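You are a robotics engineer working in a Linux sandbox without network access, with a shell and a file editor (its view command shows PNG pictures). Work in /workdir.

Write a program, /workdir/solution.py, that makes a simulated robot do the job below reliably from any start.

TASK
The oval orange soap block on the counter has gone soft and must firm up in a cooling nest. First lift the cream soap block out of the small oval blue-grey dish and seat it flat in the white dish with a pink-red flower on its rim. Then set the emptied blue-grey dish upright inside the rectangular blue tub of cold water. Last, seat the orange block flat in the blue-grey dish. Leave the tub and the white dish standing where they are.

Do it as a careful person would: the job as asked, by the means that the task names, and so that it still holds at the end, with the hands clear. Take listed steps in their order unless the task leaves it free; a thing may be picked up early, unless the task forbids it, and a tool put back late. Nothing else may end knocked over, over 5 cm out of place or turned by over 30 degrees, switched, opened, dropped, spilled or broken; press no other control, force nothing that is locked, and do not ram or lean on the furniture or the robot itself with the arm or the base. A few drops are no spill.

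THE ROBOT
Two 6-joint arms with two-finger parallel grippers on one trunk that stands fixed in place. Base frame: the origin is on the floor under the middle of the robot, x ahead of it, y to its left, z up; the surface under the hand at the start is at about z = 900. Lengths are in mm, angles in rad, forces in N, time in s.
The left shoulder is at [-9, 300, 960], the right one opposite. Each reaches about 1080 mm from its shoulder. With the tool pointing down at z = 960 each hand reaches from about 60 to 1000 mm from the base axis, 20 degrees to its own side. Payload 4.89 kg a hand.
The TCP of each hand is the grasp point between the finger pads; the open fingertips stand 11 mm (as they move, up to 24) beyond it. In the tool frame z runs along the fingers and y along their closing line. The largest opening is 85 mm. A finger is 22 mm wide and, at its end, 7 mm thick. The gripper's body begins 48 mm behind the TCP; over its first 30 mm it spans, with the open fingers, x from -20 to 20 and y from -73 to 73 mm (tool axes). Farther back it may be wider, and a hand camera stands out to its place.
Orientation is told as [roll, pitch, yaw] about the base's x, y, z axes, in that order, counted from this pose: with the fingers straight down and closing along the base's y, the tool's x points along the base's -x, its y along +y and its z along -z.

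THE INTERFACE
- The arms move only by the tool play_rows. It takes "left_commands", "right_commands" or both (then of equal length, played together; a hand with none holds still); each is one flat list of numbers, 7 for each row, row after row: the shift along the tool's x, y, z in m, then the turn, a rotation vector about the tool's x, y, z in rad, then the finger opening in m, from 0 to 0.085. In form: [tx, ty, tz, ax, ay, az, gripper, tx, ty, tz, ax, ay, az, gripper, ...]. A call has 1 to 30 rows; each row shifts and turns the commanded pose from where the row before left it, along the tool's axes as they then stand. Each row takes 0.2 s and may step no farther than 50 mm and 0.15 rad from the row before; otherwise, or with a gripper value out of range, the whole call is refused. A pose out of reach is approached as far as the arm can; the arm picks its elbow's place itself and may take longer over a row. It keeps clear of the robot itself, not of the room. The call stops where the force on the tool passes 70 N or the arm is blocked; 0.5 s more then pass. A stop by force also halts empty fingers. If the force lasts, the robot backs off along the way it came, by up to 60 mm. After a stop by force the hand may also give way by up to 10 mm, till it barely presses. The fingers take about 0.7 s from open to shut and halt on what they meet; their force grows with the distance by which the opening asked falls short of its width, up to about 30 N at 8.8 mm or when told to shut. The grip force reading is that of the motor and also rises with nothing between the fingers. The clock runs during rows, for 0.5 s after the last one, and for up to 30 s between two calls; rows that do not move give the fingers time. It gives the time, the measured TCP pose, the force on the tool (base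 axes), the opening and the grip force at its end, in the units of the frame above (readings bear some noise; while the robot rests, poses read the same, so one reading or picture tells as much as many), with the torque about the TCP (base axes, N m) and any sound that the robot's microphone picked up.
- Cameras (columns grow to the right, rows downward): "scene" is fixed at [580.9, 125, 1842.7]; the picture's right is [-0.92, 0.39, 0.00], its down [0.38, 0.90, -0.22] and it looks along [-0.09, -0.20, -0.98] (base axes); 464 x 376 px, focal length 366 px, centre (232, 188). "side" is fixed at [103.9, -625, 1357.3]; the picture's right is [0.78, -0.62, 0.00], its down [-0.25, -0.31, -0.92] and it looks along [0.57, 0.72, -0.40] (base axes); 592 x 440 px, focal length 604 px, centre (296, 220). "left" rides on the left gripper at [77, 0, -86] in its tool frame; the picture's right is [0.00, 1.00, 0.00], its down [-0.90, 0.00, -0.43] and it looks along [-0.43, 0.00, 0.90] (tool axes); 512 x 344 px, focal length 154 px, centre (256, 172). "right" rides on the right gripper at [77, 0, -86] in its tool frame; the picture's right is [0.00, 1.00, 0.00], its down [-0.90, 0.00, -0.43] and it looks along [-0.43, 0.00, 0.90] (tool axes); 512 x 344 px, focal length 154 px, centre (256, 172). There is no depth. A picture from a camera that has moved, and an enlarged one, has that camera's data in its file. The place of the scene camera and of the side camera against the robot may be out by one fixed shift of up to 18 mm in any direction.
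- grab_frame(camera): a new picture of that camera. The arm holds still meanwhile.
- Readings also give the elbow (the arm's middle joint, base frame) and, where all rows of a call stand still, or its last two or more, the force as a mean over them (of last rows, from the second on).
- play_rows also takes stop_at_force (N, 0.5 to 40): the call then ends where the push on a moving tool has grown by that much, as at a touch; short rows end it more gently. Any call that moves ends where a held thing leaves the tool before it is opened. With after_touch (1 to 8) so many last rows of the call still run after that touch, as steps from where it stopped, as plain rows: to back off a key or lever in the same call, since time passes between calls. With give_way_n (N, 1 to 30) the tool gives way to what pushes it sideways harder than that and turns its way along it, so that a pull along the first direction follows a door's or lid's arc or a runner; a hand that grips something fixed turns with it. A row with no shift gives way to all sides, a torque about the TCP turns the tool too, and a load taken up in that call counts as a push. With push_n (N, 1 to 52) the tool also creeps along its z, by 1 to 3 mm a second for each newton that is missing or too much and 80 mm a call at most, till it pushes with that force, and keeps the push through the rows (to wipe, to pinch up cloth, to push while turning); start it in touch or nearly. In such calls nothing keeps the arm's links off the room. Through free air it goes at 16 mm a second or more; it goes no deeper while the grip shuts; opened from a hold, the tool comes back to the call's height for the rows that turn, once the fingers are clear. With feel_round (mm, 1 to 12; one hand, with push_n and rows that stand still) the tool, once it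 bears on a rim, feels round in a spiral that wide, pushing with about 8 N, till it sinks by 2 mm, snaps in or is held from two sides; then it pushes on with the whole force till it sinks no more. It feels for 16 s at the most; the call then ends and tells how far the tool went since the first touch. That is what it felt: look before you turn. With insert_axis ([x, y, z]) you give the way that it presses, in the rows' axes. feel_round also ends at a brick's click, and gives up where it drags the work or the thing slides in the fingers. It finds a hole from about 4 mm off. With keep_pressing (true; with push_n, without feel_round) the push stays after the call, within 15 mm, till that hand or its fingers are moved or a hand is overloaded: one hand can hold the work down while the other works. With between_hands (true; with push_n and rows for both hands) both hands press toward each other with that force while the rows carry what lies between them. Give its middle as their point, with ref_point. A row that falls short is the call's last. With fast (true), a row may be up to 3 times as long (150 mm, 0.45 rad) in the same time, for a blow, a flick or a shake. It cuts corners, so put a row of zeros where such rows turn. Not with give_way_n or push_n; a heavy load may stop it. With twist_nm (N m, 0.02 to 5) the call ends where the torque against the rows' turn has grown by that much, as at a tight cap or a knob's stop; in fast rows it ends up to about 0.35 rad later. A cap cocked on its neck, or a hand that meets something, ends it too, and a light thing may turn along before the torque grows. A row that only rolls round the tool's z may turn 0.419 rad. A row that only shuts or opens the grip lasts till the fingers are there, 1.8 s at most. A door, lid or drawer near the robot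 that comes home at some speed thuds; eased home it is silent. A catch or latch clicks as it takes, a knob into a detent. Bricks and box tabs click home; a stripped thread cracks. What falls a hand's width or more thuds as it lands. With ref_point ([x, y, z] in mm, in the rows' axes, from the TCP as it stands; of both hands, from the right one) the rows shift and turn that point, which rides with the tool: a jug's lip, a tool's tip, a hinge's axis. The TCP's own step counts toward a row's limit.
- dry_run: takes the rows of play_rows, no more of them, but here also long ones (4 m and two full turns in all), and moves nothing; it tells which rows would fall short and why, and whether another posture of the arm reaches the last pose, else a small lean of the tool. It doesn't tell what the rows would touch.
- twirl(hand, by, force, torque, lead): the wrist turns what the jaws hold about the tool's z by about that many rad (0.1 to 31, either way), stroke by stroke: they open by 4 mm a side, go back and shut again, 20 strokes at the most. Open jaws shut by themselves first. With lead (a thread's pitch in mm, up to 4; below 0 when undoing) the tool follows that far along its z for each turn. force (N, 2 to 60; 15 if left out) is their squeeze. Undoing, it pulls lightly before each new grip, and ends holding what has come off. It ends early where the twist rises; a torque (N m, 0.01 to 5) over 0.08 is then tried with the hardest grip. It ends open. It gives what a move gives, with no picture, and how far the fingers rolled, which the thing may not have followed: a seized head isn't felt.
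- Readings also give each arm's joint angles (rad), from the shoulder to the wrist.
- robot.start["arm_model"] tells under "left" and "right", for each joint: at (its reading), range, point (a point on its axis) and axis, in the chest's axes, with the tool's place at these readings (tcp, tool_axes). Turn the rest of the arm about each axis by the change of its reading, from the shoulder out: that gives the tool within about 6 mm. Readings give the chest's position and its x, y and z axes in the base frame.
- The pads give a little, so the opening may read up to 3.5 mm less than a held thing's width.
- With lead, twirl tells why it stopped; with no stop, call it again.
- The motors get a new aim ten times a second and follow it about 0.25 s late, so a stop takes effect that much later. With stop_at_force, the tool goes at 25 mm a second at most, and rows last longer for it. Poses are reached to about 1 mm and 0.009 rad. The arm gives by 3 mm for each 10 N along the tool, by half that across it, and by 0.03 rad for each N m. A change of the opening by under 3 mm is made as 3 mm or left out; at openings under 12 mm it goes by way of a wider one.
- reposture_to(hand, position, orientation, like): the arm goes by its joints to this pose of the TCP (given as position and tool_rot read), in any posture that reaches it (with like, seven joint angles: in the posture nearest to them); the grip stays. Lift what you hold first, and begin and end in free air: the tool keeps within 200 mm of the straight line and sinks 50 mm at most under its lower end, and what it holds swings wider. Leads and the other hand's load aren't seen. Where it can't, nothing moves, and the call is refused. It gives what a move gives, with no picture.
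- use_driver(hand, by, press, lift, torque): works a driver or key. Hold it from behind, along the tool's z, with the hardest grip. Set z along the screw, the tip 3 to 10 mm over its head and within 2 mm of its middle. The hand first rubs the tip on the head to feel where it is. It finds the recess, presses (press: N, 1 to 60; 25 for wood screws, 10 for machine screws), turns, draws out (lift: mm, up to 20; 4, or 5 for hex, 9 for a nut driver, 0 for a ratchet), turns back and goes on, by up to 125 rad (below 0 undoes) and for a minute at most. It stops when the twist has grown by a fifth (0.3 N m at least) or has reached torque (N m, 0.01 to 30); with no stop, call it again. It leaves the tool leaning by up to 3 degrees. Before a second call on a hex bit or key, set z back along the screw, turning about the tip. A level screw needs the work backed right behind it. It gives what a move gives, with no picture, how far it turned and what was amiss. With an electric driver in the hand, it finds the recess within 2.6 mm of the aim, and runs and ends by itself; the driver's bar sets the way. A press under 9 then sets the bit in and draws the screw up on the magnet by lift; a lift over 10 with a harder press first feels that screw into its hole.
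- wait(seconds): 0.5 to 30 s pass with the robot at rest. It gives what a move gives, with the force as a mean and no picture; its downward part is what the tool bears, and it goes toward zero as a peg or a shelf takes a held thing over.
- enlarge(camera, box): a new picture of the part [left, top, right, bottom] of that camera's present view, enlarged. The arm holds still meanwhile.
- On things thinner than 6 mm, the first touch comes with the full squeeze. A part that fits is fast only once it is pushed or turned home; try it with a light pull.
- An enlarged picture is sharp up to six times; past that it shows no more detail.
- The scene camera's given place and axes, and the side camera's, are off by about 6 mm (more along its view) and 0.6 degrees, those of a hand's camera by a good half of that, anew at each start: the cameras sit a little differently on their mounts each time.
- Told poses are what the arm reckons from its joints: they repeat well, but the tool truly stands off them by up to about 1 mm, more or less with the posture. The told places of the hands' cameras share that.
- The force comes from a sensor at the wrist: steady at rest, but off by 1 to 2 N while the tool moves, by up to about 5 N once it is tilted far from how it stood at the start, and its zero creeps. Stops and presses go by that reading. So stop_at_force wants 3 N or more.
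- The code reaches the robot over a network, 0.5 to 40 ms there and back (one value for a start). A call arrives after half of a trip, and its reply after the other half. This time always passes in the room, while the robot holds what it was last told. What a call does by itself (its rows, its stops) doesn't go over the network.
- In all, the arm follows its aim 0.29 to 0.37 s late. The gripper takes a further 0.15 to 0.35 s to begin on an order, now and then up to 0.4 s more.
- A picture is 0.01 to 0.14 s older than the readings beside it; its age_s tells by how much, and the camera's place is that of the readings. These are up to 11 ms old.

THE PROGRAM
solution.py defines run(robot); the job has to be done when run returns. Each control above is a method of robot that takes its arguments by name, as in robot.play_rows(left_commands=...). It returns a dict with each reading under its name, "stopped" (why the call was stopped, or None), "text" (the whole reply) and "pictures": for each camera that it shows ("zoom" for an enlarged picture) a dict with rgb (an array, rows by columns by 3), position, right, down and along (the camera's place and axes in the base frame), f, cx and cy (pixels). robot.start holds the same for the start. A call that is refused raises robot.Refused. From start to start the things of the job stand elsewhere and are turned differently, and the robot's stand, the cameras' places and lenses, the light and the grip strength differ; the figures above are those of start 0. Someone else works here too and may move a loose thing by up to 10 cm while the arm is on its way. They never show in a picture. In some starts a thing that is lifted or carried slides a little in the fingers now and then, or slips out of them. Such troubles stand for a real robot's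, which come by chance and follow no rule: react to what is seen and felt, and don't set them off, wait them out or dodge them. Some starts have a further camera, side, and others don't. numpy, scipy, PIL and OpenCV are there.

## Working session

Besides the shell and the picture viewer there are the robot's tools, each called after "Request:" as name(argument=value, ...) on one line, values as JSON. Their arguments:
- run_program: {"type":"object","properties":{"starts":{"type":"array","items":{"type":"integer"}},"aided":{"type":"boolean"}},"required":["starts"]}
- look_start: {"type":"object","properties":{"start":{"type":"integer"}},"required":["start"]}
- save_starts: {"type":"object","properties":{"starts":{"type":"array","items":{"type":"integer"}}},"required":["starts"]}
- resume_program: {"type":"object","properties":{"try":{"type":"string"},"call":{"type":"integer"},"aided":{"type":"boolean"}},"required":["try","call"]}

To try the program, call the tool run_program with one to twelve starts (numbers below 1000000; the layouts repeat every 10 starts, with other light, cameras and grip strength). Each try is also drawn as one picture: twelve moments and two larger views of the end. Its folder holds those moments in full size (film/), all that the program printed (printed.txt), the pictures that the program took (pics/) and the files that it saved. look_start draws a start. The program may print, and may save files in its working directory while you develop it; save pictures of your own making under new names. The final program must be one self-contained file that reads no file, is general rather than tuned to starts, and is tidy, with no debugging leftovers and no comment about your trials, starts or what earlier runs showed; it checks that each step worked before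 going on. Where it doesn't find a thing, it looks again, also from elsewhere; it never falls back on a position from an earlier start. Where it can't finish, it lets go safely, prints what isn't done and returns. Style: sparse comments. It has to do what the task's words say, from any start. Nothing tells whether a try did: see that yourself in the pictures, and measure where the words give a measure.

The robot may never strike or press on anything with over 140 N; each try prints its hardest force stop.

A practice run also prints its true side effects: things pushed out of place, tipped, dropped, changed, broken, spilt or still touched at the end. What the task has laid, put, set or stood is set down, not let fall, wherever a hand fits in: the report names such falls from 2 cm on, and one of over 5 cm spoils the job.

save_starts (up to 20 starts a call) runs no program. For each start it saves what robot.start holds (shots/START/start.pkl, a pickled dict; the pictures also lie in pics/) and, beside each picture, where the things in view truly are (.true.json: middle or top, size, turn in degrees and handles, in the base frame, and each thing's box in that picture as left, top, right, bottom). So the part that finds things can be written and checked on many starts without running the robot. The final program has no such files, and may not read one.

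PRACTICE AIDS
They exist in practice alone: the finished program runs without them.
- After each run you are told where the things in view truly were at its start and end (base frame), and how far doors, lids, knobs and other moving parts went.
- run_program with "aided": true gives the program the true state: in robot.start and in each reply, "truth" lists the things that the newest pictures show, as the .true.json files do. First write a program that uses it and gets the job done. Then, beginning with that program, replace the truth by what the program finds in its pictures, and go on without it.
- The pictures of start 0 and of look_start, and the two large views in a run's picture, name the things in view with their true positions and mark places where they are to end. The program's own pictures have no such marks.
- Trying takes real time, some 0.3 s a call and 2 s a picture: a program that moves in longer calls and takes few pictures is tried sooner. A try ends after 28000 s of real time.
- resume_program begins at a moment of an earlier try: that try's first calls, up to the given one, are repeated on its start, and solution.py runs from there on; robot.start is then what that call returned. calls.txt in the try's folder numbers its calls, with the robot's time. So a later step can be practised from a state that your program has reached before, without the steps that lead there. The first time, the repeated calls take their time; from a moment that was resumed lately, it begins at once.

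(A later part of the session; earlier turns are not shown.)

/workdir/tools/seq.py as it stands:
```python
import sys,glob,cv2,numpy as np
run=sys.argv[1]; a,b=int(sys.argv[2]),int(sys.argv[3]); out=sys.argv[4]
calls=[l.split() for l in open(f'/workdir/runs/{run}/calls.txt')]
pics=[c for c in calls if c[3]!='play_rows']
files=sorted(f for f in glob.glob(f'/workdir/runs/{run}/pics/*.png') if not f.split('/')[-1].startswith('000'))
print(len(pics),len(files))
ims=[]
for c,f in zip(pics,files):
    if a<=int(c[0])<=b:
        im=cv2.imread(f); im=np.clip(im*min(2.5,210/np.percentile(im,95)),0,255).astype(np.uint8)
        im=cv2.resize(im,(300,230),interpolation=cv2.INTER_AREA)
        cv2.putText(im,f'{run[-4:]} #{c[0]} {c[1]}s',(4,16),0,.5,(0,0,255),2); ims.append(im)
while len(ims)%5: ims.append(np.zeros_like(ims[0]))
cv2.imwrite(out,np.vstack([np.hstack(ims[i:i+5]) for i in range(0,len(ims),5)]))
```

Request:
run_program(starts=[5010,5121,5232,5343,5454,5565,5676,5787,5898,5909])

```text
start 5010: the program ran to its end; ended at 240 s after 173 calls; force stops 0; side effects: none; picture: runs/032_start5010/film.png
truly, at the start (base frame, mm): milk soap bar middle [580.0, 20.0, 929.0], turned 178.0 degrees; flower dish top [631.0, 224.0, 906.0], turned 108.0 degrees; soap dish middle [580.0, 20.0, 914.0], turned 90.0 degrees; tablet tub top [691.0, -216.0, 904.0], turned 177.0 degrees; honey soap bar middle [618.0, -327.0, 915.0], turned 4.0 degrees; grey dish top [580.0, 20.0, 916.0], turned 90.0 degrees; flowered soap dish middle [631.0, 224.0, 912.0], turned 108.0 degrees; make-up sponge middle [569.0, 320.0, 914.0]; clothes peg jaw middle [517.0, -448.0, 905.0], turned to -0.0 degrees (shut 0.0, open 11.0); clothes peg middle [522.0, -452.0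, 905.0], turned -130.0 degrees; make-up mirror head middle [869.0, 210.0, 1150.0], turned to 0.0 degrees (shut -35.0, open 35.0); laundry tablet tub middle [691.0, -216.0, 925.0], turned 177.0 degrees; heated roller middle [679.0, -460.0, 929.0], turned -90.0 degrees; make-up mirror switch middle [823.0, 210.0, 925.0], turned to -7.0 degrees (shut -7.0, open 7.0); straightener top arm middle [773.0, -90.0, 945.0], turned to 9.0 degrees (shut 0.0, open 9.0); heated roller middle [802.0, -329.0, 973.0], turned -90.0 degrees
truly, at the end (base frame, mm): milk soap bar middle [632.0, 224.0, 919.0], turned -160.0 degrees; flower dish top [631.0, 224.0, 906.0], turned 108.0 degrees; soap dish middle [700.0, -217.0, 918.0], turned 87.0 degrees; tablet tub top [691.0, -216.0, 904.0], turned 177.0 degrees; honey soap bar middle [699.0, -218.0, 935.0], turned -3.0 degrees; grey dish top [700.0, -217.0, 920.0], turned 87.0 degrees; clothes peg jaw middle [517.0, -448.0, 905.0], turned to -0.0 degrees (shut 0.0, open 11.0); clothes peg middle [522.0, -452.0, 905.0], turned -130.0 degrees; make-up sponge middle [569.0, 320.0, 914.0]; mask spatula middle [548.0, 520.0, 902.0], turned -85.0 degrees; clothes peg jaw middle [546.0, -551.0, 905.0], turned to -0.0 degrees (shut 0.0, open 11.0); clothes peg middle [552.0, -549.0, 905.0], turned -70.0 degrees; face powder compact lid middle [649.0, 440.0, 915.0], turned to -0.0 degrees (shut 0.0, open 150.0); face powder compact middle [649.0, 440.0, 905.0], turned -78.0 degrees; heated roller middle [679.0, -460.0, 929.0], turned -90.0 degrees; flowered soap dish middle [631.0, 224.0, 912.0], turned 108.0 degrees
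truly, parts that move: clothes peg jaw turns from 0 (shut) to 11 (open) degrees: -0 at the start, -0 to -0 on the way, -0 at the end; make-up mirror head turns from -35 (shut) to 35 (open) degrees: 0 at the start, 0 to 0 on the way, 0 at the end; make-up mirror switch turns from -7 (shut) to 7 (open) degrees: -7 at the start, -7 to -7 on the way, -7 at the end; straightener top arm turns from 0 (shut) to 9 (open) degrees: 9 at the start, 9 to 9 on the way, 9 at the end; face powder compact lid turns from 0 (shut) to 150 (open) degrees: -0 at the start, -0 to -0 on the way, -0 at the end; clothes peg jaw turns from 0 (shut) to 11 (open) degrees: -0 at the start, -0 to -0 on the way, -0 at the end; clothes peg jaw turns from 0 (shut) to 11 (open) degrees: -0 at the start, -0 to -0 on the way, -0 at the end; hair straightener switch turns from -7 (shut) to 7 (open) degrees: -7 at the start, -7 to -7 on the way, -7 at the end
Done: cream soap into the flowered dish
Done: blue-grey dish into the blue tub
Done: orange soap into the blue-grey dish

start 5121: the program ran to its end; ended at 151 s after 126 calls; force stops 0; side effects: none; picture: runs/032_start5121/film.png
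truly, at the start (base frame, mm): milk soap bar middle [530.0, 120.0, 929.0], turned 178.0 degrees; flower dish top [451.0, 261.0, 906.0], turned -29.0 degrees; soap dish middle [530.0, 120.0, 914.0], turned 90.0 degrees; tablet tub top [511.0, -135.0, 904.0], turned -175.0 degrees; honey soap bar middle [590.0, -262.0, 915.0], turned 128.0 degrees; grey dish top [530.0, 120.0, 916.0], turned 90.0 degrees; make-up mirror head middle [819.0, 310.0, 1150.0], turned to 0.0 degrees (shut -35.0, open 35.0); make-up sponge middle [519.0, 420.0, 914.0]; laundry tablet tub middle [511.0, -135.0, 925.0], turned -175.0 degrees; flowered soap dish middle [451.0, 261.0, 912.0], turned -29.0 degrees; make-up mirror switch middle [773.0, 310.0, 925.0], turned to -7.0 degrees (shut -7.0, open 7.0); clothes peg jaw middle [467.0, -348.0, 905.0], turned to -0.0 degrees (shut 0.0, open 11.0); clothes peg middle [472.0, -352.0, 905.0], turned -130.0 degrees; heated roller middle [629.0, -360.0, 929.0], turned -90.0 degrees; heated roller middle [752.0, -229.0, 973.0], turned -90.0 degrees; face powder compact lid middle [599.0, 540.0, 915.0], turned to -0.0 degrees (shut 0.0, open 150.0)
truly, at the end (base frame, mm): milk soap bar middle [451.0, 261.0, 919.0], turned -120.0 degrees; flower dish top [451.0, 261.0, 906.0], turned -29.0 degrees; soap dish middle [522.0, -134.0, 918.0], turned 95.0 degrees; tablet tub top [511.0, -135.0, 904.0], turned -175.0 degrees; honey soap bar middle [524.0, -133.0, 935.0], turned -176.0 degrees; grey dish top [522.0, -134.0, 920.0], turned 95.0 degrees; clothes peg jaw middle [467.0, -348.0, 905.0], turned to -0.0 degrees (shut 0.0, open 11.0); clothes peg middle [472.0, -352.0, 905.0], turned -130.0 degrees; make-up sponge middle [519.0, 420.0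, 914.0]; clothes peg jaw middle [496.0, -451.0, 905.0], turned to -0.0 degrees (shut 0.0, open 11.0); clothes peg middle [502.0, -449.0, 905.0], turned -70.0 degrees; flowered soap dish middle [451.0, 261.0, 912.0], turned -29.0 degrees; heated roller middle [629.0, -360.0, 929.0], turned -90.0 degrees; face powder compact lid middle [599.0, 540.0, 915.0], turned to -0.0 degrees (shut 0.0, open 150.0); face powder compact middle [599.0, 540.0, 905.0], turned -78.0 degrees; laundry tablet tub middle [511.0, -135.0, 925.0], turned -175.0 degrees
truly, parts that move: make-up mirror head turns from -35 (shut) to 35 (open) degrees: 0 at the start, 0 to 0 on the way, 0 at the end; make-up mirror switch turns from -7 (shut) to 7 (open) degrees: -7 at the start, -7 to -7 on the way, -7 at the end; clothes peg jaw turns from 0 (shut) to 11 (open) degrees: -0 at the start, -0 to -0 on the way, -0 at the end; face powder compact lid turns from 0 (shut) to 150 (open) degrees: -0 at the start, -0 to -0 on the way, -0 at the end; roller heater lid turns from 0 (shut) to 100 (open) degrees: -0 at the start, -0 to -0 on the way, -0 at the end; clothes peg jaw turns from 0 (shut) to 11 (open) degrees: -0 at the start, -0 to -0 on the way, -0 at the end; clothes peg jaw turns from 0 (shut) to 11 (open) degrees: -0 at the start, -0 to -0 on the way, -0 at the end; roller heater switch turns from -7 (shut) to 7 (open) degrees: -7 at the start, -7 to -7 on the way, -7 at the end
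Done: cream soap into the flowered dish
Done: blue-grey dish into the blue tub
Done: orange soap into the blue-grey dish

start 5232: the program ran to its end; ended at 170 s after 138 calls; force stops 0; side effects: none; picture: runs/032_start5232/film.png
truly, at the start (base frame, mm): milk soap bar middle [480.0, 70.0, 929.0], turned 178.0 degrees; flower dish top [581.0, 299.0, 906.0], turned -151.0 degrees; soap dish middle [480.0, 70.0, 914.0], turned 90.0 degrees; tablet tub top [451.0, -148.0, 904.0], turned 10.0 degrees; honey soap bar middle [495.0, -298.0, 915.0], turned -121.0 degrees; grey dish top [480.0, 70.0, 916.0], turned 90.0 degrees; laundry tablet tub middle [451.0, -148.0, 925.0], turned 10.0 degrees; make-up mirror head middle [769.0, 260.0, 1150.0], turned to 0.0 degrees (shut -35.0, open 35.0); flowered soap dish middle [581.0, 299.0, 912.0], turned -151.0 degrees; make-up sponge middle [469.0, 370.0, 914.0]; heated roller middle [702.0, -279.0, 973.0], turned -90.0 degrees; straightener top arm middle [673.0, -40.0, 945.0], turned to 9.0 degrees (shut 0.0, open 9.0); clothes peg jaw middle [417.0, -398.0, 905.0], turned to -0.0 degrees (shut 0.0, open 11.0); heated roller middle [702.0, -333.0, 973.0], turned -90.0 degrees; clothes peg middle [422.0, -402.0, 905.0], turned -130.0 degrees; roller heater lid middle [728.0, -360.0, 1007.0], turned to -0.0 degrees (shut 0.0, open 100.0)
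truly, at the end (base frame, mm): milk soap bar middle [581.0, 299.0, 919.0], turned 119.0 degrees; flower dish top [581.0, 299.0, 906.0], turned -151.0 degrees; soap dish middle [442.0, -150.0, 918.0], turned 100.0 degrees; tablet tub top [451.0, -148.0, 904.0], turned 10.0 degrees; honey soap bar middle [441.0, -149.0, 935.0], turned -170.0 degrees; grey dish top [442.0, -150.0, 920.0], turned 100.0 degrees; make-up sponge middle [469.0, 370.0, 914.0]; clothes peg jaw middle [417.0, -398.0, 905.0], turned to -0.0 degrees (shut 0.0, open 11.0); clothes peg middle [422.0, -402.0, 905.0], turned -130.0 degrees; heated roller middle [579.0, -410.0, 929.0], turned -90.0 degrees; clothes peg middle [452.0, -499.0, 905.0], turned -70.0 degrees; clothes peg jaw middle [446.0, -501.0, 905.0], turned to -0.0 degrees (shut 0.0, open 11.0); face powder compact lid middle [549.0, 490.0, 915.0], turned to -0.0 degrees (shut 0.0, open 150.0); face powder compact middle [549.0, 490.0, 905.0], turned -78.0 degrees; flowered soap dish middle [581.0, 299.0, 912.0], turned -151.0 degrees; mask spatula middle [448.0, 570.0, 902.0], turned -85.0 degrees
truly, parts that move: make-up mirror head turns from -35 (shut) to 35 (open) degrees: 0 at the start, 0 to 0 on the way, 0 at the end; straightener top arm turns from 0 (shut) to 9 (open) degrees: 9 at the start, 9 to 9 on the way, 9 at the end; clothes peg jaw turns from 0 (shut) to 11 (open) degrees: -0 at the start, -0 to -0 on the way, -0 at the end; roller heater lid turns from 0 (shut) to 100 (open) degrees: -0 at the start, -0 to -0 on the way, -0 at the end; make-up mirror switch turns from -7 (shut) to 7 (open) degrees: -7 at the start, -7 to -7 on the way, -7 at the end; face powder compact lid turns from 0 (shut) to 150 (open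) degrees: -0 at the start, -0 to -0 on the way, -0 at the end; clothes peg jaw turns from 0 (shut) to 11 (open) degrees: -0 at the start, -0 to -0 on the way, -0 at the end; clothes peg jaw turns from 0 (shut) to 11 (open) degrees: -0 at the start, -0 to -0 on the way, -0 at the end
Done: cream soap into the flowered dish
Done: blue-grey dish into the blue tub
Done: orange soap into the blue-grey dish

start 5343: the program ran to its end; ended at 160 s after 126 calls; force stops 0; side effects: none; picture: runs/032_start5343/film.png
truly, at the start (base frame, mm): milk soap bar middle [580.0, 70.0, 929.0], turned 178.0 degrees; flower dish top [641.0, 284.0, 906.0], turned 91.0 degrees; soap dish middle [580.0, 70.0, 914.0], turned 90.0 degrees; tablet tub top [698.0, -162.0, 904.0], turned -3.0 degrees; honey soap bar middle [642.0, -260.0, 915.0], turned -12.0 degrees; grey dish top [580.0, 70.0, 916.0], turned 90.0 degrees; make-up sponge middle [569.0, 370.0, 914.0]; flowered soap dish middle [641.0, 284.0, 912.0], turned 91.0 degrees; clothes peg jaw middle [517.0, -398.0, 905.0], turned to -0.0 degrees (shut 0.0, open 11.0); clothes peg middle [522.0, -402.0, 905.0], turned -130.0 degrees; heated roller middle [679.0, -410.0, 929.0], turned -90.0 degrees; laundry tablet tub middle [698.0, -162.0, 925.0], turned -3.0 degrees; make-up mirror head middle [869.0, 260.0, 1150.0], turned to 0.0 degrees (shut -35.0, open 35.0); heated roller middle [802.0, -279.0, 973.0], turned -90.0 degrees; heated roller middle [802.0, -333.0, 973.0], turned -90.0 degrees; clothes peg middle [552.0, -499.0, 905.0], turned -70.0 degrees
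truly, at the end (base frame, mm): milk soap bar middle [641.0, 285.0, 919.0], turned -177.0 degrees; flower dish top [641.0, 284.0, 906.0], turned 91.0 degrees; soap dish middle [706.0, -163.0, 918.0], turned 86.0 degrees; tablet tub top [698.0, -162.0, 904.0], turned -3.0 degrees; honey soap bar middle [706.0, -163.0, 935.0], turned -4.0 degrees; grey dish top [706.0, -163.0, 920.0], turned 86.0 degrees; clothes peg jaw middle [517.0, -398.0, 905.0], turned to -0.0 degrees (shut 0.0, open 11.0); clothes peg middle [522.0, -402.0, 905.0], turned -130.0 degrees; make-up sponge middle [569.0, 370.0, 914.0]; clothes peg jaw middle [546.0, -501.0, 905.0], turned to -0.0 degrees (shut 0.0, open 11.0); clothes peg middle [552.0, -499.0, 905.0], turned -70.0 degrees; mask spatula middle [548.0, 570.0, 902.0], turned -85.0 degrees; heated roller middle [679.0, -410.0, 929.0], turned -90.0 degrees; flowered soap dish middle [641.0, 284.0, 912.0], turned 91.0 degrees; face powder compact lid middle [649.0, 490.0, 915.0], turned to -0.0 degrees (shut 0.0, open 150.0); face powder compact middle [649.0, 490.0, 905.0], turned -78.0 degrees
truly, parts that move: clothes peg jaw turns from 0 (shut) to 11 (open) degrees: -0 at the start, -0 to -0 on the way, -0 at the end; make-up mirror head turns from -35 (shut) to 35 (open) degrees: 0 at the start, 0 to 0 on the way, 0 at the end; clothes peg jaw turns from 0 (shut) to 11 (open) degrees: -0 at the start, -0 to -0 on the way, -0 at the end; clothes peg jaw turns from 0 (shut) to 11 (open) degrees: -0 at the start, -0 to -0 on the way, -0 at the end; face powder compact lid turns from 0 (shut) to 150 (open) degrees: -0 at the start, -0 to -0 on the way, -0 at the end; make-up mirror switch turns from -7 (shut) to 7 (open) degrees: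 -7 at the start, -7 to -7 on the way, -7 at the end; straightener top arm turns from 0 (shut) to 9 (open) degrees: 9 at the start, 9 to 9 on the way, 9 at the end; hair straightener switch turns from -7 (shut) to 7 (open) degrees: -7 at the start, -7 to -7 on the way, -7 at the end
Done: cream soap into the flowered dish
Done: blue-grey dish into the blue tub
Done: orange soap into the blue-grey dish

start 5454: the program ran to its end; ended at 157 s after 127 calls; force stops 0; side effects: none; picture: runs/032_start5454/film.png
truly, at the start (base frame, mm): milk soap bar middle [530.0, 20.0, 929.0], turned 178.0 degrees; flower dish top [638.0, 293.0, 906.0], turned 113.0 degrees; soap dish middle [530.0, 20.0, 914.0], turned 90.0 degrees; tablet tub top [490.0, -126.0, 904.0], turned -91.0 degrees; honey soap bar middle [430.0, -347.0, 915.0], turned -10.0 degrees; grey dish top [530.0, 20.0, 916.0], turned 90.0 degrees; make-up sponge middle [519.0, 320.0, 914.0]; flowered soap dish middle [638.0, 293.0, 912.0], turned 113.0 degrees; make-up mirror head middle [819.0, 210.0, 1150.0], turned to 0.0 degrees (shut -35.0, open 35.0); laundry tablet tub middle [490.0, -126.0, 925.0], turned -91.0 degrees; heated roller middle [752.0, -329.0, 973.0], turned -90.0 degrees; straightener top arm middle [723.0, -90.0, 945.0], turned to 9.0 degrees (shut 0.0, open 9.0); heated roller middle [752.0, -383.0, 973.0], turned -90.0 degrees; make-up mirror switch middle [773.0, 210.0, 925.0], turned to -7.0 degrees (shut -7.0, open 7.0); roller heater lid middle [778.0, -410.0, 1007.0], turned to -0.0 degrees (shut 0.0, open 100.0); heated roller middle [806.0, -329.0, 973.0], turned -90.0 degrees
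truly, at the end (base frame, mm): milk soap bar middle [638.0, 291.0, 919.0], turned -156.0 degrees; flower dish top [638.0, 293.0, 906.0], turned 113.0 degrees; soap dish middle [489.0, -117.0, 918.0], turned 178.0 degrees; tablet tub top [490.0, -126.0, 904.0], turned -91.0 degrees; honey soap bar middle [487.0, -116.0, 935.0], turned 88.0 degrees; grey dish top [489.0, -117.0, 920.0], turned 178.0 degrees; clothes peg jaw middle [467.0, -448.0, 905.0], turned to -0.0 degrees (shut 0.0, open 11.0); make-up sponge middle [519.0, 320.0, 914.0]; clothes peg middle [472.0, -452.0, 905.0], turned -130.0 degrees; face powder compact lid middle [599.0, 440.0, 915.0], turned to -0.0 degrees (shut 0.0, open 150.0); face powder compact middle [599.0, 440.0, 905.0], turned -78.0 degrees; heated roller middle [629.0, -460.0, 929.0], turned -90.0 degrees; clothes peg jaw middle [496.0, -551.0, 905.0], turned to -0.0 degrees (shut 0.0, open 11.0); clothes peg middle [502.0, -549.0, 905.0], turned -70.0 degrees; flowered soap dish middle [638.0, 293.0, 912.0], turned 113.0 degrees; laundry tablet tub middle [490.0, -126.0, 925.0], turned -91.0 degrees
truly, parts that move: make-up mirror head turns from -35 (shut) to 35 (open) degrees: 0 at the start, 0 to 0 on the way, 0 at the end; straightener top arm turns from 0 (shut) to 9 (open) degrees: 9 at the start, 9 to 9 on the way, 9 at the end; make-up mirror switch turns from -7 (shut) to 7 (open) degrees: -7 at the start, -7 to -7 on the way, -7 at the end; roller heater lid turns from 0 (shut) to 100 (open) degrees: -0 at the start, -0 to -0 on the way, -0 at the end; face powder compact lid turns from 0 (shut) to 150 (open) degrees: -0 at the start, -0 to -0 on the way, -0 at the end; clothes peg jaw turns from 0 (shut) to 11 (open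) degrees: -0 at the start, -0 to -0 on the way, -0 at the end; clothes peg jaw turns from 0 (shut) to 11 (open) degrees: -0 at the start, -0 to -0 on the way, -0 at the end; clothes peg jaw turns from 0 (shut) to 11 (open) degrees: -0 at the start, -0 to -0 on the way, -0 at the end
Done: cream soap into the flowered dish
Done: blue-grey dish into the blue tub
Done: orange soap into the blue-grey dish

start 5565: the program ran to its end; ended at 186 s after 146 calls; force stops 0; side effects: none; picture: runs/032_start5565/film.png
truly, at the start (base frame, mm): milk soap bar middle [480.0, 20.0, 929.0], turned 178.0 degrees; flower dish top [563.0, 210.0, 906.0], turned -61.0 degrees; soap dish middle [480.0, 20.0, 914.0], turned 90.0 degrees; tablet tub top [438.0, -140.0, 904.0], turned -87.0 degrees; honey soap bar middle [505.0, -403.0, 915.0], turned -105.0 degrees; grey dish top [480.0, 20.0, 916.0], turned 90.0 degrees; laundry tablet tub middle [438.0, -140.0, 925.0], turned -87.0 degrees; heated roller middle [702.0, -329.0, 973.0], turned -90.0 degrees; heated roller middle [702.0, -383.0, 973.0], turned -90.0 degrees; roller heater lid middle [728.0, -410.0, 1007.0], turned to -0.0 degrees (shut 0.0, open 100.0); straightener top arm middle [673.0, -90.0, 945.0], turned to 9.0 degrees (shut 0.0, open 9.0); make-up mirror head middle [769.0, 210.0, 1150.0], turned to 0.0 degrees (shut -35.0, open 35.0); heated roller middle [579.0, -460.0, 929.0], turned -90.0 degrees; heated roller middle [756.0, -329.0, 973.0], turned -90.0 degrees; heated roller middle [702.0, -437.0, 973.0], turned -90.0 degrees; flowered soap dish middle [563.0, 210.0, 912.0], turned -61.0 degrees
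truly, at the end (base frame, mm): milk soap bar middle [562.0, 209.0, 919.0], turned -151.0 degrees; flower dish top [563.0, 210.0, 906.0], turned -61.0 degrees; soap dish middle [438.0, -146.0, 918.0], turned 3.0 degrees; tablet tub top [438.0, -140.0, 904.0], turned -87.0 degrees; honey soap bar middle [440.0, -146.0, 935.0], turned 96.0 degrees; grey dish top [438.0, -146.0, 920.0], turned 3.0 degrees; make-up sponge middle [469.0, 320.0, 914.0]; clothes peg jaw middle [417.0, -448.0, 905.0], turned to -0.0 degrees (shut 0.0, open 11.0); clothes peg middle [422.0, -452.0, 905.0], turned -130.0 degrees; face powder compact lid middle [549.0, 440.0, 915.0], turned to -0.0 degrees (shut 0.0, open 150.0); heated roller middle [579.0, -460.0, 929.0], turned -90.0 degrees; face powder compact middle [549.0, 440.0, 905.0], turned -78.0 degrees; mask spatula middle [448.0, 520.0, 902.0], turned -85.0 degrees; clothes peg middle [452.0, -549.0, 905.0], turned -70.0 degrees; clothes peg jaw middle [446.0, -551.0, 905.0], turned to -0.0 degrees (shut 0.0, open 11.0); mixing cup middle [469.0, 590.0, 935.0], turned -90.0 degrees
truly, parts that move: roller heater lid turns from 0 (shut) to 100 (open) degrees: -0 at the start, -0 to -0 on the way, -0 at the end; straightener top arm turns from 0 (shut) to 9 (open) degrees: 9 at the start, 9 to 9 on the way, 9 at the end; make-up mirror head turns from -35 (shut) to 35 (open) degrees: 0 at the start, 0 to 0 on the way, 0 at the end; make-up mirror switch turns from -7 (shut) to 7 (open) degrees: -7 at the start, -7 to -7 on the way, -7 at the end; face powder compact lid turns from 0 (shut) to 150 (open) degrees: -0 at the start, -0 to -0 on the way, -0 at the end; clothes peg jaw turns from 0 (shut) to 11 (open) degrees: -0 at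 the start, -0 to -0 on the way, -0 at the end; clothes peg jaw turns from 0 (shut) to 11 (open) degrees: -0 at the start, -0 to -0 on the way, -0 at the end; clothes peg jaw turns from 0 (shut) to 11 (open) degrees: -0 at the start, -0 to -0 on the way, -0 at the end
Done: cream soap into the flowered dish
Done: blue-grey dish into the blue tub
Done: orange soap into the blue-grey dish

start 5676: the program ran to its end; ended at 165 s after 135 calls; force stops 0; side effects: none; picture: runs/032_start5676/film.png
truly, at the start (base frame, mm): milk soap bar middle [530.0, 70.0, 929.0], turned 178.0 degrees; flower dish top [614.0, 217.0, 906.0], turned 39.0 degrees; soap dish middle [530.0, 70.0, 914.0], turned 90.0 degrees; tablet tub top [477.0, -114.0, 904.0], turned 119.0 degrees; honey soap bar middle [638.0, -308.0, 915.0], turned 170.0 degrees; grey dish top [530.0, 70.0, 916.0], turned 90.0 degrees; flowered soap dish middle [614.0, 217.0, 912.0], turned 39.0 degrees; make-up sponge middle [519.0, 370.0, 914.0]; make-up mirror head middle [819.0, 260.0, 1150.0], turned to 0.0 degrees (shut -35.0, open 35.0); laundry tablet tub middle [477.0, -114.0, 925.0], turned 119.0 degrees; make-up mirror switch middle [773.0, 260.0, 925.0], turned to -7.0 degrees (shut -7.0, open 7.0); face powder compact lid middle [599.0, 490.0, 915.0], turned to -0.0 degrees (shut 0.0, open 150.0); make-up mirror middle [819.0, 260.0, 1025.0], turned -90.0 degrees; face powder compact middle [599.0, 490.0, 905.0], turned -78.0 degrees; clothes peg jaw middle [467.0, -398.0, 905.0], turned to -0.0 degrees (shut 0.0, open 11.0); clothes peg middle [472.0, -402.0, 905.0], turned -130.0 degrees
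truly, at the end (base frame, mm): milk soap bar middle [614.0, 218.0, 919.0], turned 131.0 degrees; flower dish top [614.0, 217.0, 906.0], turned 39.0 degrees; soap dish middle [472.0, -105.0, 918.0], turned -149.0 degrees; tablet tub top [477.0, -114.0, 904.0], turned 119.0 degrees; honey soap bar middle [472.0, -102.0, 935.0], turned 123.0 degrees; grey dish top [472.0, -105.0, 920.0], turned -149.0 degrees; clothes peg jaw middle [467.0, -398.0, 905.0], turned to -0.0 degrees (shut 0.0, open 11.0); make-up sponge middle [519.0, 370.0, 914.0]; clothes peg middle [472.0, -402.0, 905.0], turned -130.0 degrees; clothes peg jaw middle [496.0, -501.0, 905.0], turned to -0.0 degrees (shut 0.0, open 11.0); clothes peg middle [502.0, -499.0, 905.0], turned -70.0 degrees; heated roller middle [629.0, -410.0, 929.0], turned -90.0 degrees; face powder compact lid middle [599.0, 490.0, 915.0], turned to -0.0 degrees (shut 0.0, open 150.0); mask spatula middle [498.0, 570.0, 902.0], turned -85.0 degrees; face powder compact middle [599.0, 490.0, 905.0], turned -78.0 degrees; flowered soap dish middle [614.0, 217.0, 912.0], turned 39.0 degrees
truly, parts that move: make-up mirror head turns from -35 (shut) to 35 (open) degrees: 0 at the start, 0 to 0 on the way, 0 at the end; make-up mirror switch turns from -7 (shut) to 7 (open) degrees: -7 at the start, -7 to -7 on the way, -7 at the end; face powder compact lid turns from 0 (shut) to 150 (open) degrees: -0 at the start, -0 to -0 on the way, -0 at the end; clothes peg jaw turns from 0 (shut) to 11 (open) degrees: -0 at the start, -0 to -0 on the way, -0 at the end; roller heater lid turns from 0 (shut) to 100 (open) degrees: -0 at the start, -0 to -0 on the way, -0 at the end; clothes peg jaw turns from 0 (shut) to 11 (open) degrees: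 -0 at the start, -0 to -0 on the way, -0 at the end; clothes peg jaw turns from 0 (shut) to 11 (open) degrees: -0 at the start, -0 to -0 on the way, -0 at the end; straightener top arm turns from 0 (shut) to 9 (open) degrees: 9 at the start, 9 to 9 on the way, 9 at the end
Done: cream soap into the flowered dish
Done: blue-grey dish into the blue tub
Done: orange soap into the blue-grey dish

start 5787: the program ran to its end; ended at 154 s after 125 calls; force stops 0; side effects: none; picture: runs/032_start5787/film.png
truly, at the start (base frame, mm): milk soap bar middle [580.0, 70.0, 929.0], turned 178.0 degrees; flower dish top [625.0, 211.0, 906.0], turned 47.0 degrees; soap dish middle [580.0, 70.0, 914.0], turned 90.0 degrees; tablet tub top [500.0, -79.0, 904.0], turned 98.0 degrees; honey soap bar middle [593.0, -218.0, 915.0], turned -45.0 degrees; grey dish top [580.0, 70.0, 916.0], turned 90.0 degrees; laundry tablet tub middle [500.0, -79.0, 925.0], turned 98.0 degrees; clothes peg jaw middle [517.0, -398.0, 905.0], turned to -0.0 degrees (shut 0.0, open 11.0); clothes peg middle [522.0, -402.0, 905.0], turned -130.0 degrees; flowered soap dish middle [625.0, 211.0, 912.0], turned 47.0 degrees; heated roller middle [679.0, -410.0, 929.0], turned -90.0 degrees; heated roller middle [802.0, -279.0, 973.0], turned -90.0 degrees; heated roller middle [802.0, -333.0, 973.0], turned -90.0 degrees; make-up sponge middle [569.0, 370.0, 914.0]; roller heater lid middle [828.0, -360.0, 1007.0], turned to -0.0 degrees (shut 0.0, open 100.0); clothes peg middle [552.0, -499.0, 905.0], turned -70.0 degrees
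truly, at the end (base frame, mm): milk soap bar middle [626.0, 211.0, 919.0], turned 138.0 degrees; flower dish top [625.0, 211.0, 906.0], turned 47.0 degrees; soap dish middle [500.0, -87.0, 918.0], turned 9.0 degrees; tablet tub top [500.0, -79.0, 904.0], turned 98.0 degrees; honey soap bar middle [500.0, -87.0, 935.0], turned -78.0 degrees; grey dish top [500.0, -87.0, 920.0], turned 9.0 degrees; clothes peg jaw middle [517.0, -398.0, 905.0], turned to -0.0 degrees (shut 0.0, open 11.0); clothes peg middle [522.0, -402.0, 905.0], turned -130.0 degrees; make-up sponge middle [569.0, 370.0, 914.0]; clothes peg jaw middle [546.0, -501.0, 905.0], turned to -0.0 degrees (shut 0.0, open 11.0); clothes peg middle [552.0, -499.0, 905.0], turned -70.0 degrees; mask spatula middle [548.0, 570.0, 902.0], turned -85.0 degrees; heated roller middle [679.0, -410.0, 929.0], turned -90.0 degrees; face powder compact lid middle [649.0, 490.0, 915.0], turned to -0.0 degrees (shut 0.0, open 150.0); face powder compact middle [649.0, 490.0, 905.0], turned -78.0 degrees; flowered soap dish middle [625.0, 211.0, 912.0], turned 47.0 degrees
truly, parts that move: clothes peg jaw turns from 0 (shut) to 11 (open) degrees: -0 at the start, -0 to -0 on the way, -0 at the end; roller heater lid turns from 0 (shut) to 100 (open) degrees: -0 at the start, -0 to -0 on the way, -0 at the end; make-up mirror head turns from -35 (shut) to 35 (open) degrees: 0 at the start, 0 to 0 on the way, 0 at the end; clothes peg jaw turns from 0 (shut) to 11 (open) degrees: -0 at the start, -0 to -0 on the way, -0 at the end; clothes peg jaw turns from 0 (shut) to 11 (open) degrees: -0 at the start, -0 to -0 on the way, -0 at the end; face powder compact lid turns from 0 (shut) to 150 (open) degrees: -0 at the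 start, -0 to -0 on the way, -0 at the end; make-up mirror switch turns from -7 (shut) to 7 (open) degrees: -7 at the start, -7 to -7 on the way, -7 at the end; straightener top arm turns from 0 (shut) to 9 (open) degrees: 9 at the start, 9 to 9 on the way, 9 at the end
Done: cream soap into the flowered dish
Done: blue-grey dish into the blue tub
Done: orange soap into the blue-grey dish

start 5898: the program ran to its end; ended at 160 s after 127 calls; force stops 0; side effects: none; picture: runs/032_start5898/film.png
truly, at the start (base frame, mm): milk soap bar middle [480.0, 120.0, 929.0], turned 178.0 degrees; flower dish top [438.0, 316.0, 906.0], turned -82.0 degrees; soap dish middle [480.0, 120.0, 914.0], turned 90.0 degrees; tablet tub top [441.0, -32.0, 904.0], turned -56.0 degrees; honey soap bar middle [548.0, -221.0, 915.0], turned 12.0 degrees; grey dish top [480.0, 120.0, 916.0], turned 90.0 degrees; make-up mirror head middle [769.0, 310.0, 1150.0], turned to 0.0 degrees (shut -35.0, open 35.0); heated roller middle [702.0, -229.0, 973.0], turned -90.0 degrees; make-up mirror switch middle [723.0, 310.0, 925.0], turned to -7.0 degrees (shut -7.0, open 7.0); day cream jar lid middle [717.0, 523.0, 933.0], turned -93.0 degrees; make-up sponge middle [469.0, 420.0, 914.0]; heated roller middle [702.0, -283.0, 973.0], turned -90.0 degrees; face powder compact lid middle [549.0, 540.0, 915.0], turned to -0.0 degrees (shut 0.0, open 150.0); make-up mirror middle [769.0, 310.0, 1025.0], turned -90.0 degrees; roller heater lid middle [728.0, -310.0, 1007.0], turned to -0.0 degrees (shut 0.0, open 100.0); day cream jar middle [717.0, 523.0, 918.0], turned -93.0 degrees
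truly, at the end (base frame, mm): milk soap bar middle [437.0, 316.0, 919.0], turned -171.0 degrees; flower dish top [438.0, 316.0, 906.0], turned -82.0 degrees; soap dish middle [435.0, -21.0, 918.0], turned -147.0 degrees; tablet tub top [441.0, -32.0, 904.0], turned -56.0 degrees; honey soap bar middle [435.0, -21.0, 935.0], turned -60.0 degrees; grey dish top [435.0, -21.0, 920.0], turned -147.0 degrees; make-up sponge middle [469.0, 420.0, 914.0]; clothes peg middle [422.0, -352.0, 905.0], turned -130.0 degrees; clothes peg jaw middle [417.0, -348.0, 905.0], turned to -0.0 degrees (shut 0.0, open 11.0); flowered soap dish middle [438.0, 316.0, 912.0], turned -82.0 degrees; clothes peg middle [452.0, -449.0, 905.0], turned -70.0 degrees; clothes peg jaw middle [446.0, -451.0, 905.0], turned to -0.0 degrees (shut 0.0, open 11.0); heated roller middle [579.0, -360.0, 929.0], turned -90.0 degrees; face powder compact lid middle [549.0, 540.0, 915.0], turned to -0.0 degrees (shut 0.0, open 150.0); face powder compact middle [549.0, 540.0, 905.0], turned -78.0 degrees; heated roller middle [702.0, -391.0, 973.0], turned -90.0 degrees
truly, parts that move: make-up mirror head turns from -35 (shut) to 35 (open) degrees: 0 at the start, 0 to 0 on the way, 0 at the end; make-up mirror switch turns from -7 (shut) to 7 (open) degrees: -7 at the start, -7 to -7 on the way, -7 at the end; face powder compact lid turns from 0 (shut) to 150 (open) degrees: -0 at the start, -0 to -0 on the way, -0 at the end; roller heater lid turns from 0 (shut) to 100 (open) degrees: -0 at the start, -0 to -0 on the way, -0 at the end; clothes peg jaw turns from 0 (shut) to 11 (open) degrees: -0 at the start, -0 to -0 on the way, -0 at the end; clothes peg jaw turns from 0 (shut) to 11 (open)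 degrees: -0 at the start, -0 to -0 on the way, -0 at the end; clothes peg jaw turns from 0 (shut) to 11 (open) degrees: -0 at the start, -0 to -0 on the way, -0 at the end; straightener top arm turns from 0 (shut) to 9 (open) degrees: 9 at the start, 9 to 9 on the way, 9 at the end
Done: cream soap into the flowered dish
Done: blue-grey dish into the blue tub
Done: orange soap into the blue-grey dish

start 5909: the program ran to its end; ended at 173 s after 138 calls; force stops 0; side effects: none; picture: runs/032_start5909/film.png
truly, at the start (base frame, mm): milk soap bar middle [580.0, 70.0, 929.0], turned 178.0 degrees; flower dish top [682.0, 236.0, 906.0], turned 43.0 degrees; soap dish middle [580.0, 70.0, 914.0], turned 90.0 degrees; tablet tub top [526.0, -106.0, 904.0], turned 34.0 degrees; honey soap bar middle [670.0, -330.0, 915.0], turned -11.0 degrees; grey dish top [580.0, 70.0, 916.0], turned 90.0 degrees; make-up sponge middle [569.0, 370.0, 914.0]; laundry tablet tub middle [526.0, -106.0, 925.0], turned 34.0 degrees; flowered soap dish middle [682.0, 236.0, 912.0], turned 43.0 degrees; clothes peg jaw middle [517.0, -398.0, 905.0], turned to -0.0 degrees (shut 0.0, open 11.0); clothes peg middle [522.0, -402.0, 905.0], turned -130.0 degrees; make-up mirror head middle [869.0, 260.0, 1150.0], turned to 0.0 degrees (shut -35.0, open 35.0); heated roller middle [679.0, -410.0, 929.0], turned -90.0 degrees; heated roller middle [802.0, -279.0, 973.0], turned -90.0 degrees; heated roller middle [802.0, -333.0, 973.0], turned -90.0 degrees; clothes peg middle [552.0, -499.0, 905.0], turned -70.0 degrees
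truly, at the end (base frame, mm): milk soap bar middle [683.0, 236.0, 919.0], turned 134.0 degrees; flower dish top [682.0, 236.0, 906.0], turned 43.0 degrees; soap dish middle [518.0, -112.0, 918.0], turned 125.0 degrees; tablet tub top [526.0, -106.0, 904.0], turned 34.0 degrees; honey soap bar middle [517.0, -113.0, 935.0], turned 34.0 degrees; grey dish top [518.0, -112.0, 920.0], turned 125.0 degrees; clothes peg jaw middle [517.0, -398.0, 905.0], turned to -0.0 degrees (shut 0.0, open 11.0); clothes peg middle [522.0, -402.0, 905.0], turned -130.0 degrees; make-up sponge middle [569.0, 370.0, 914.0]; clothes peg jaw middle [546.0, -501.0, 905.0], turned to -0.0 degrees (shut 0.0, open 11.0); clothes peg middle [552.0, -499.0, 905.0], turned -70.0 degrees; mask spatula middle [548.0, 570.0, 902.0], turned -85.0 degrees; heated roller middle [679.0, -410.0, 929.0], turned -90.0 degrees; face powder compact lid middle [649.0, 490.0, 915.0], turned to -0.0 degrees (shut 0.0, open 150.0); face powder compact middle [649.0, 490.0, 905.0], turned -78.0 degrees; mixing cup middle [569.0, 640.0, 935.0], turned -90.0 degrees
truly, parts that move: clothes peg jaw turns from 0 (shut) to 11 (open) degrees: -0 at the start, -0 to -0 on the way, -0 at the end; make-up mirror head turns from -35 (shut) to 35 (open) degrees: 0 at the start, 0 to 0 on the way, 0 at the end; clothes peg jaw turns from 0 (shut) to 11 (open) degrees: -0 at the start, -0 to -0 on the way, -0 at the end; clothes peg jaw turns from 0 (shut) to 11 (open) degrees: -0 at the start, -0 to -0 on the way, -0 at the end; face powder compact lid turns from 0 (shut) to 150 (open) degrees: -0 at the start, -0 to -0 on the way, -0 at the end; make-up mirror switch turns from -7 (shut) to 7 (open) degrees: -7 at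 the start, -7 to -7 on the way, -7 at the end; straightener top arm turns from 0 (shut) to 9 (open) degrees: 9 at the start, 9 to 9 on the way, 9 at the end; hair straightener switch turns from -7 (shut) to 7 (open) degrees: -7 at the start, -7 to -7 on the way, -7 at the end
Done: cream soap into the flowered dish
Done: blue-grey dish into the blue tub
Done: orange soap into the blue-grey dish
```

```bash
cd /workdir && for s in 5343 5010 5232 5565 5676 5909; do echo "== $s"; awk '{printf "%s", ($4=="play_rows"?"P":($4=="enlarge"?"e":"G")); if (NR%10==0) printf " "} END {print ""}' runs/032_start$s/calls.txt; done
```

```text
== 5343
PGPGGeeeee PPePePePeP eGPeeGPPeP ePPePeePee PPPPPPeePP ePePePePeG PeGPPePePP ePeePeePPP PPPeePeeGP eGPPePePPe PeePeePPPP PPeePeePee PPeePP
== 5010
PGPGGeeeee PPePePePeP eGPeeGPPeP ePPePeePee PPPPPPeePP ePePePePeG PeGPPePePP PeGPeGPPeP ePPPPPPeGP ePeGPPePeP PPPPeGPePe GPPePePPeP eePeePPPPP PeePeeGPeG PPePePPePe ePeePPPPPP eePeeeePPe ePP
== 5232
PGPGGeeeee PPePePePeP eGPeeGPPeP ePPePeePee PPPPPPeePP ePePePePeG PeGPPePePP ePeePeePPP PPPeeeeGPe GPPePPeeGP eGePeGPPeP ePPePeePee PPPPPPeeee eePPeePP
== 5565
PGPGGeeeee PPePePePeP eGPeeGPPeP ePPePeePee PPPPPPeePP ePePePePeG PeGPPePePP ePeePeePPP PPPeePeeGP eGPPePePPe PPPPeeGPeP ePeGPPePeP PePeePeePP PPPPeeeeee PPeePP
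== 5676
PGPGGeeeee PPePePePeP eGPeeGPPeP ePPePeePee PPPPPPeePP ePePePePeG PeGPPePePP ePeePeePPP PPPeePeeGP eGPPePPeeG PeGPPePePP ePeePeePPP PPPeeeeeeP PeePP
== 5909
PGPGGeeeee PPePePePeP eGPeeGPPeP ePPePeePee PPPPPPeePP ePePePePeG PeGPPePPeG PeGePeGPPe PePPePeePe ePPPPPPeeP eeGPeGPPeP ePPePeePee PPPPPPeeee eePPeePP
```

View /workdir/runs/032_start5010/film.png

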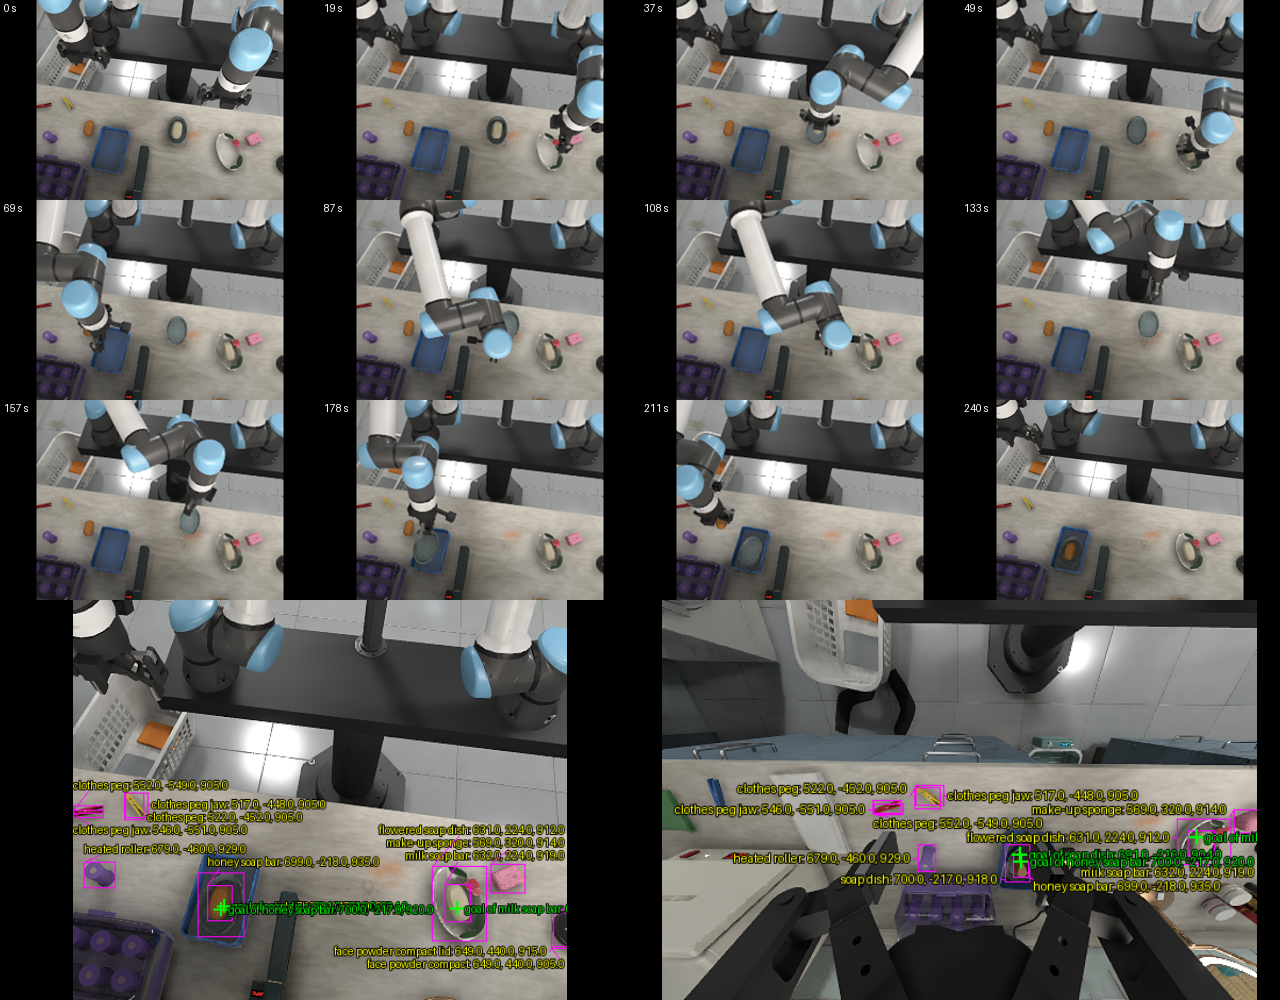

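```bash
cd /workdir && python tools/seq.py 032_start5010 58 124 out/a.png; python tools/seq.py 032_start5232 88 112 out/b.png; python tools/seq.py 032_start5565 92 124 out/c.png; python tools/seq.py 032_start5676 90 108 out/d.png; python tools/seq.py 032_start5909 60 84 out/e.png; sed -n 63,120p runs/032_start5010/calls.txt | grep play | tr '\n' ';'
```

```text
83 83
72 72
73 73
69 69
71 71
64 80.4 s play_rows;65 84.2 s play_rows;67 86.9 s play_rows;69 88.7 s play_rows;70 90.1 s play_rows;71 93.8 s play_rows;74 96.5 s play_rows;77 101.5 s play_rows;78 105.3 s play_rows;80 107.9 s play_rows;82 109.4 s play_rows;83 110.8 s play_rows;84 112.0 s play_rows;85 113.7 s play_rows;86 114.5 s play_rows;87 117.9 s play_rows;90 120.8 s play_rows;92 124.3 s play_rows;95 132.8 s play_rows;96 136.7 s play_rows;98 139.3 s play_rows;100 140.7 s play_rows;101 142.4 s play_rows;102 143.7 s play_rows;103 145.3 s play_rows;104 148.8 s play_rows;107 151.6 s play_rows;109 155.0 s play_rows;112 163.7 s play_rows;113 167.6 s play_rows;115 170.4 s play_rows;117 171.8 s play_rows;118 173.8 s play_rows;120 177.8 s play_rows;
```

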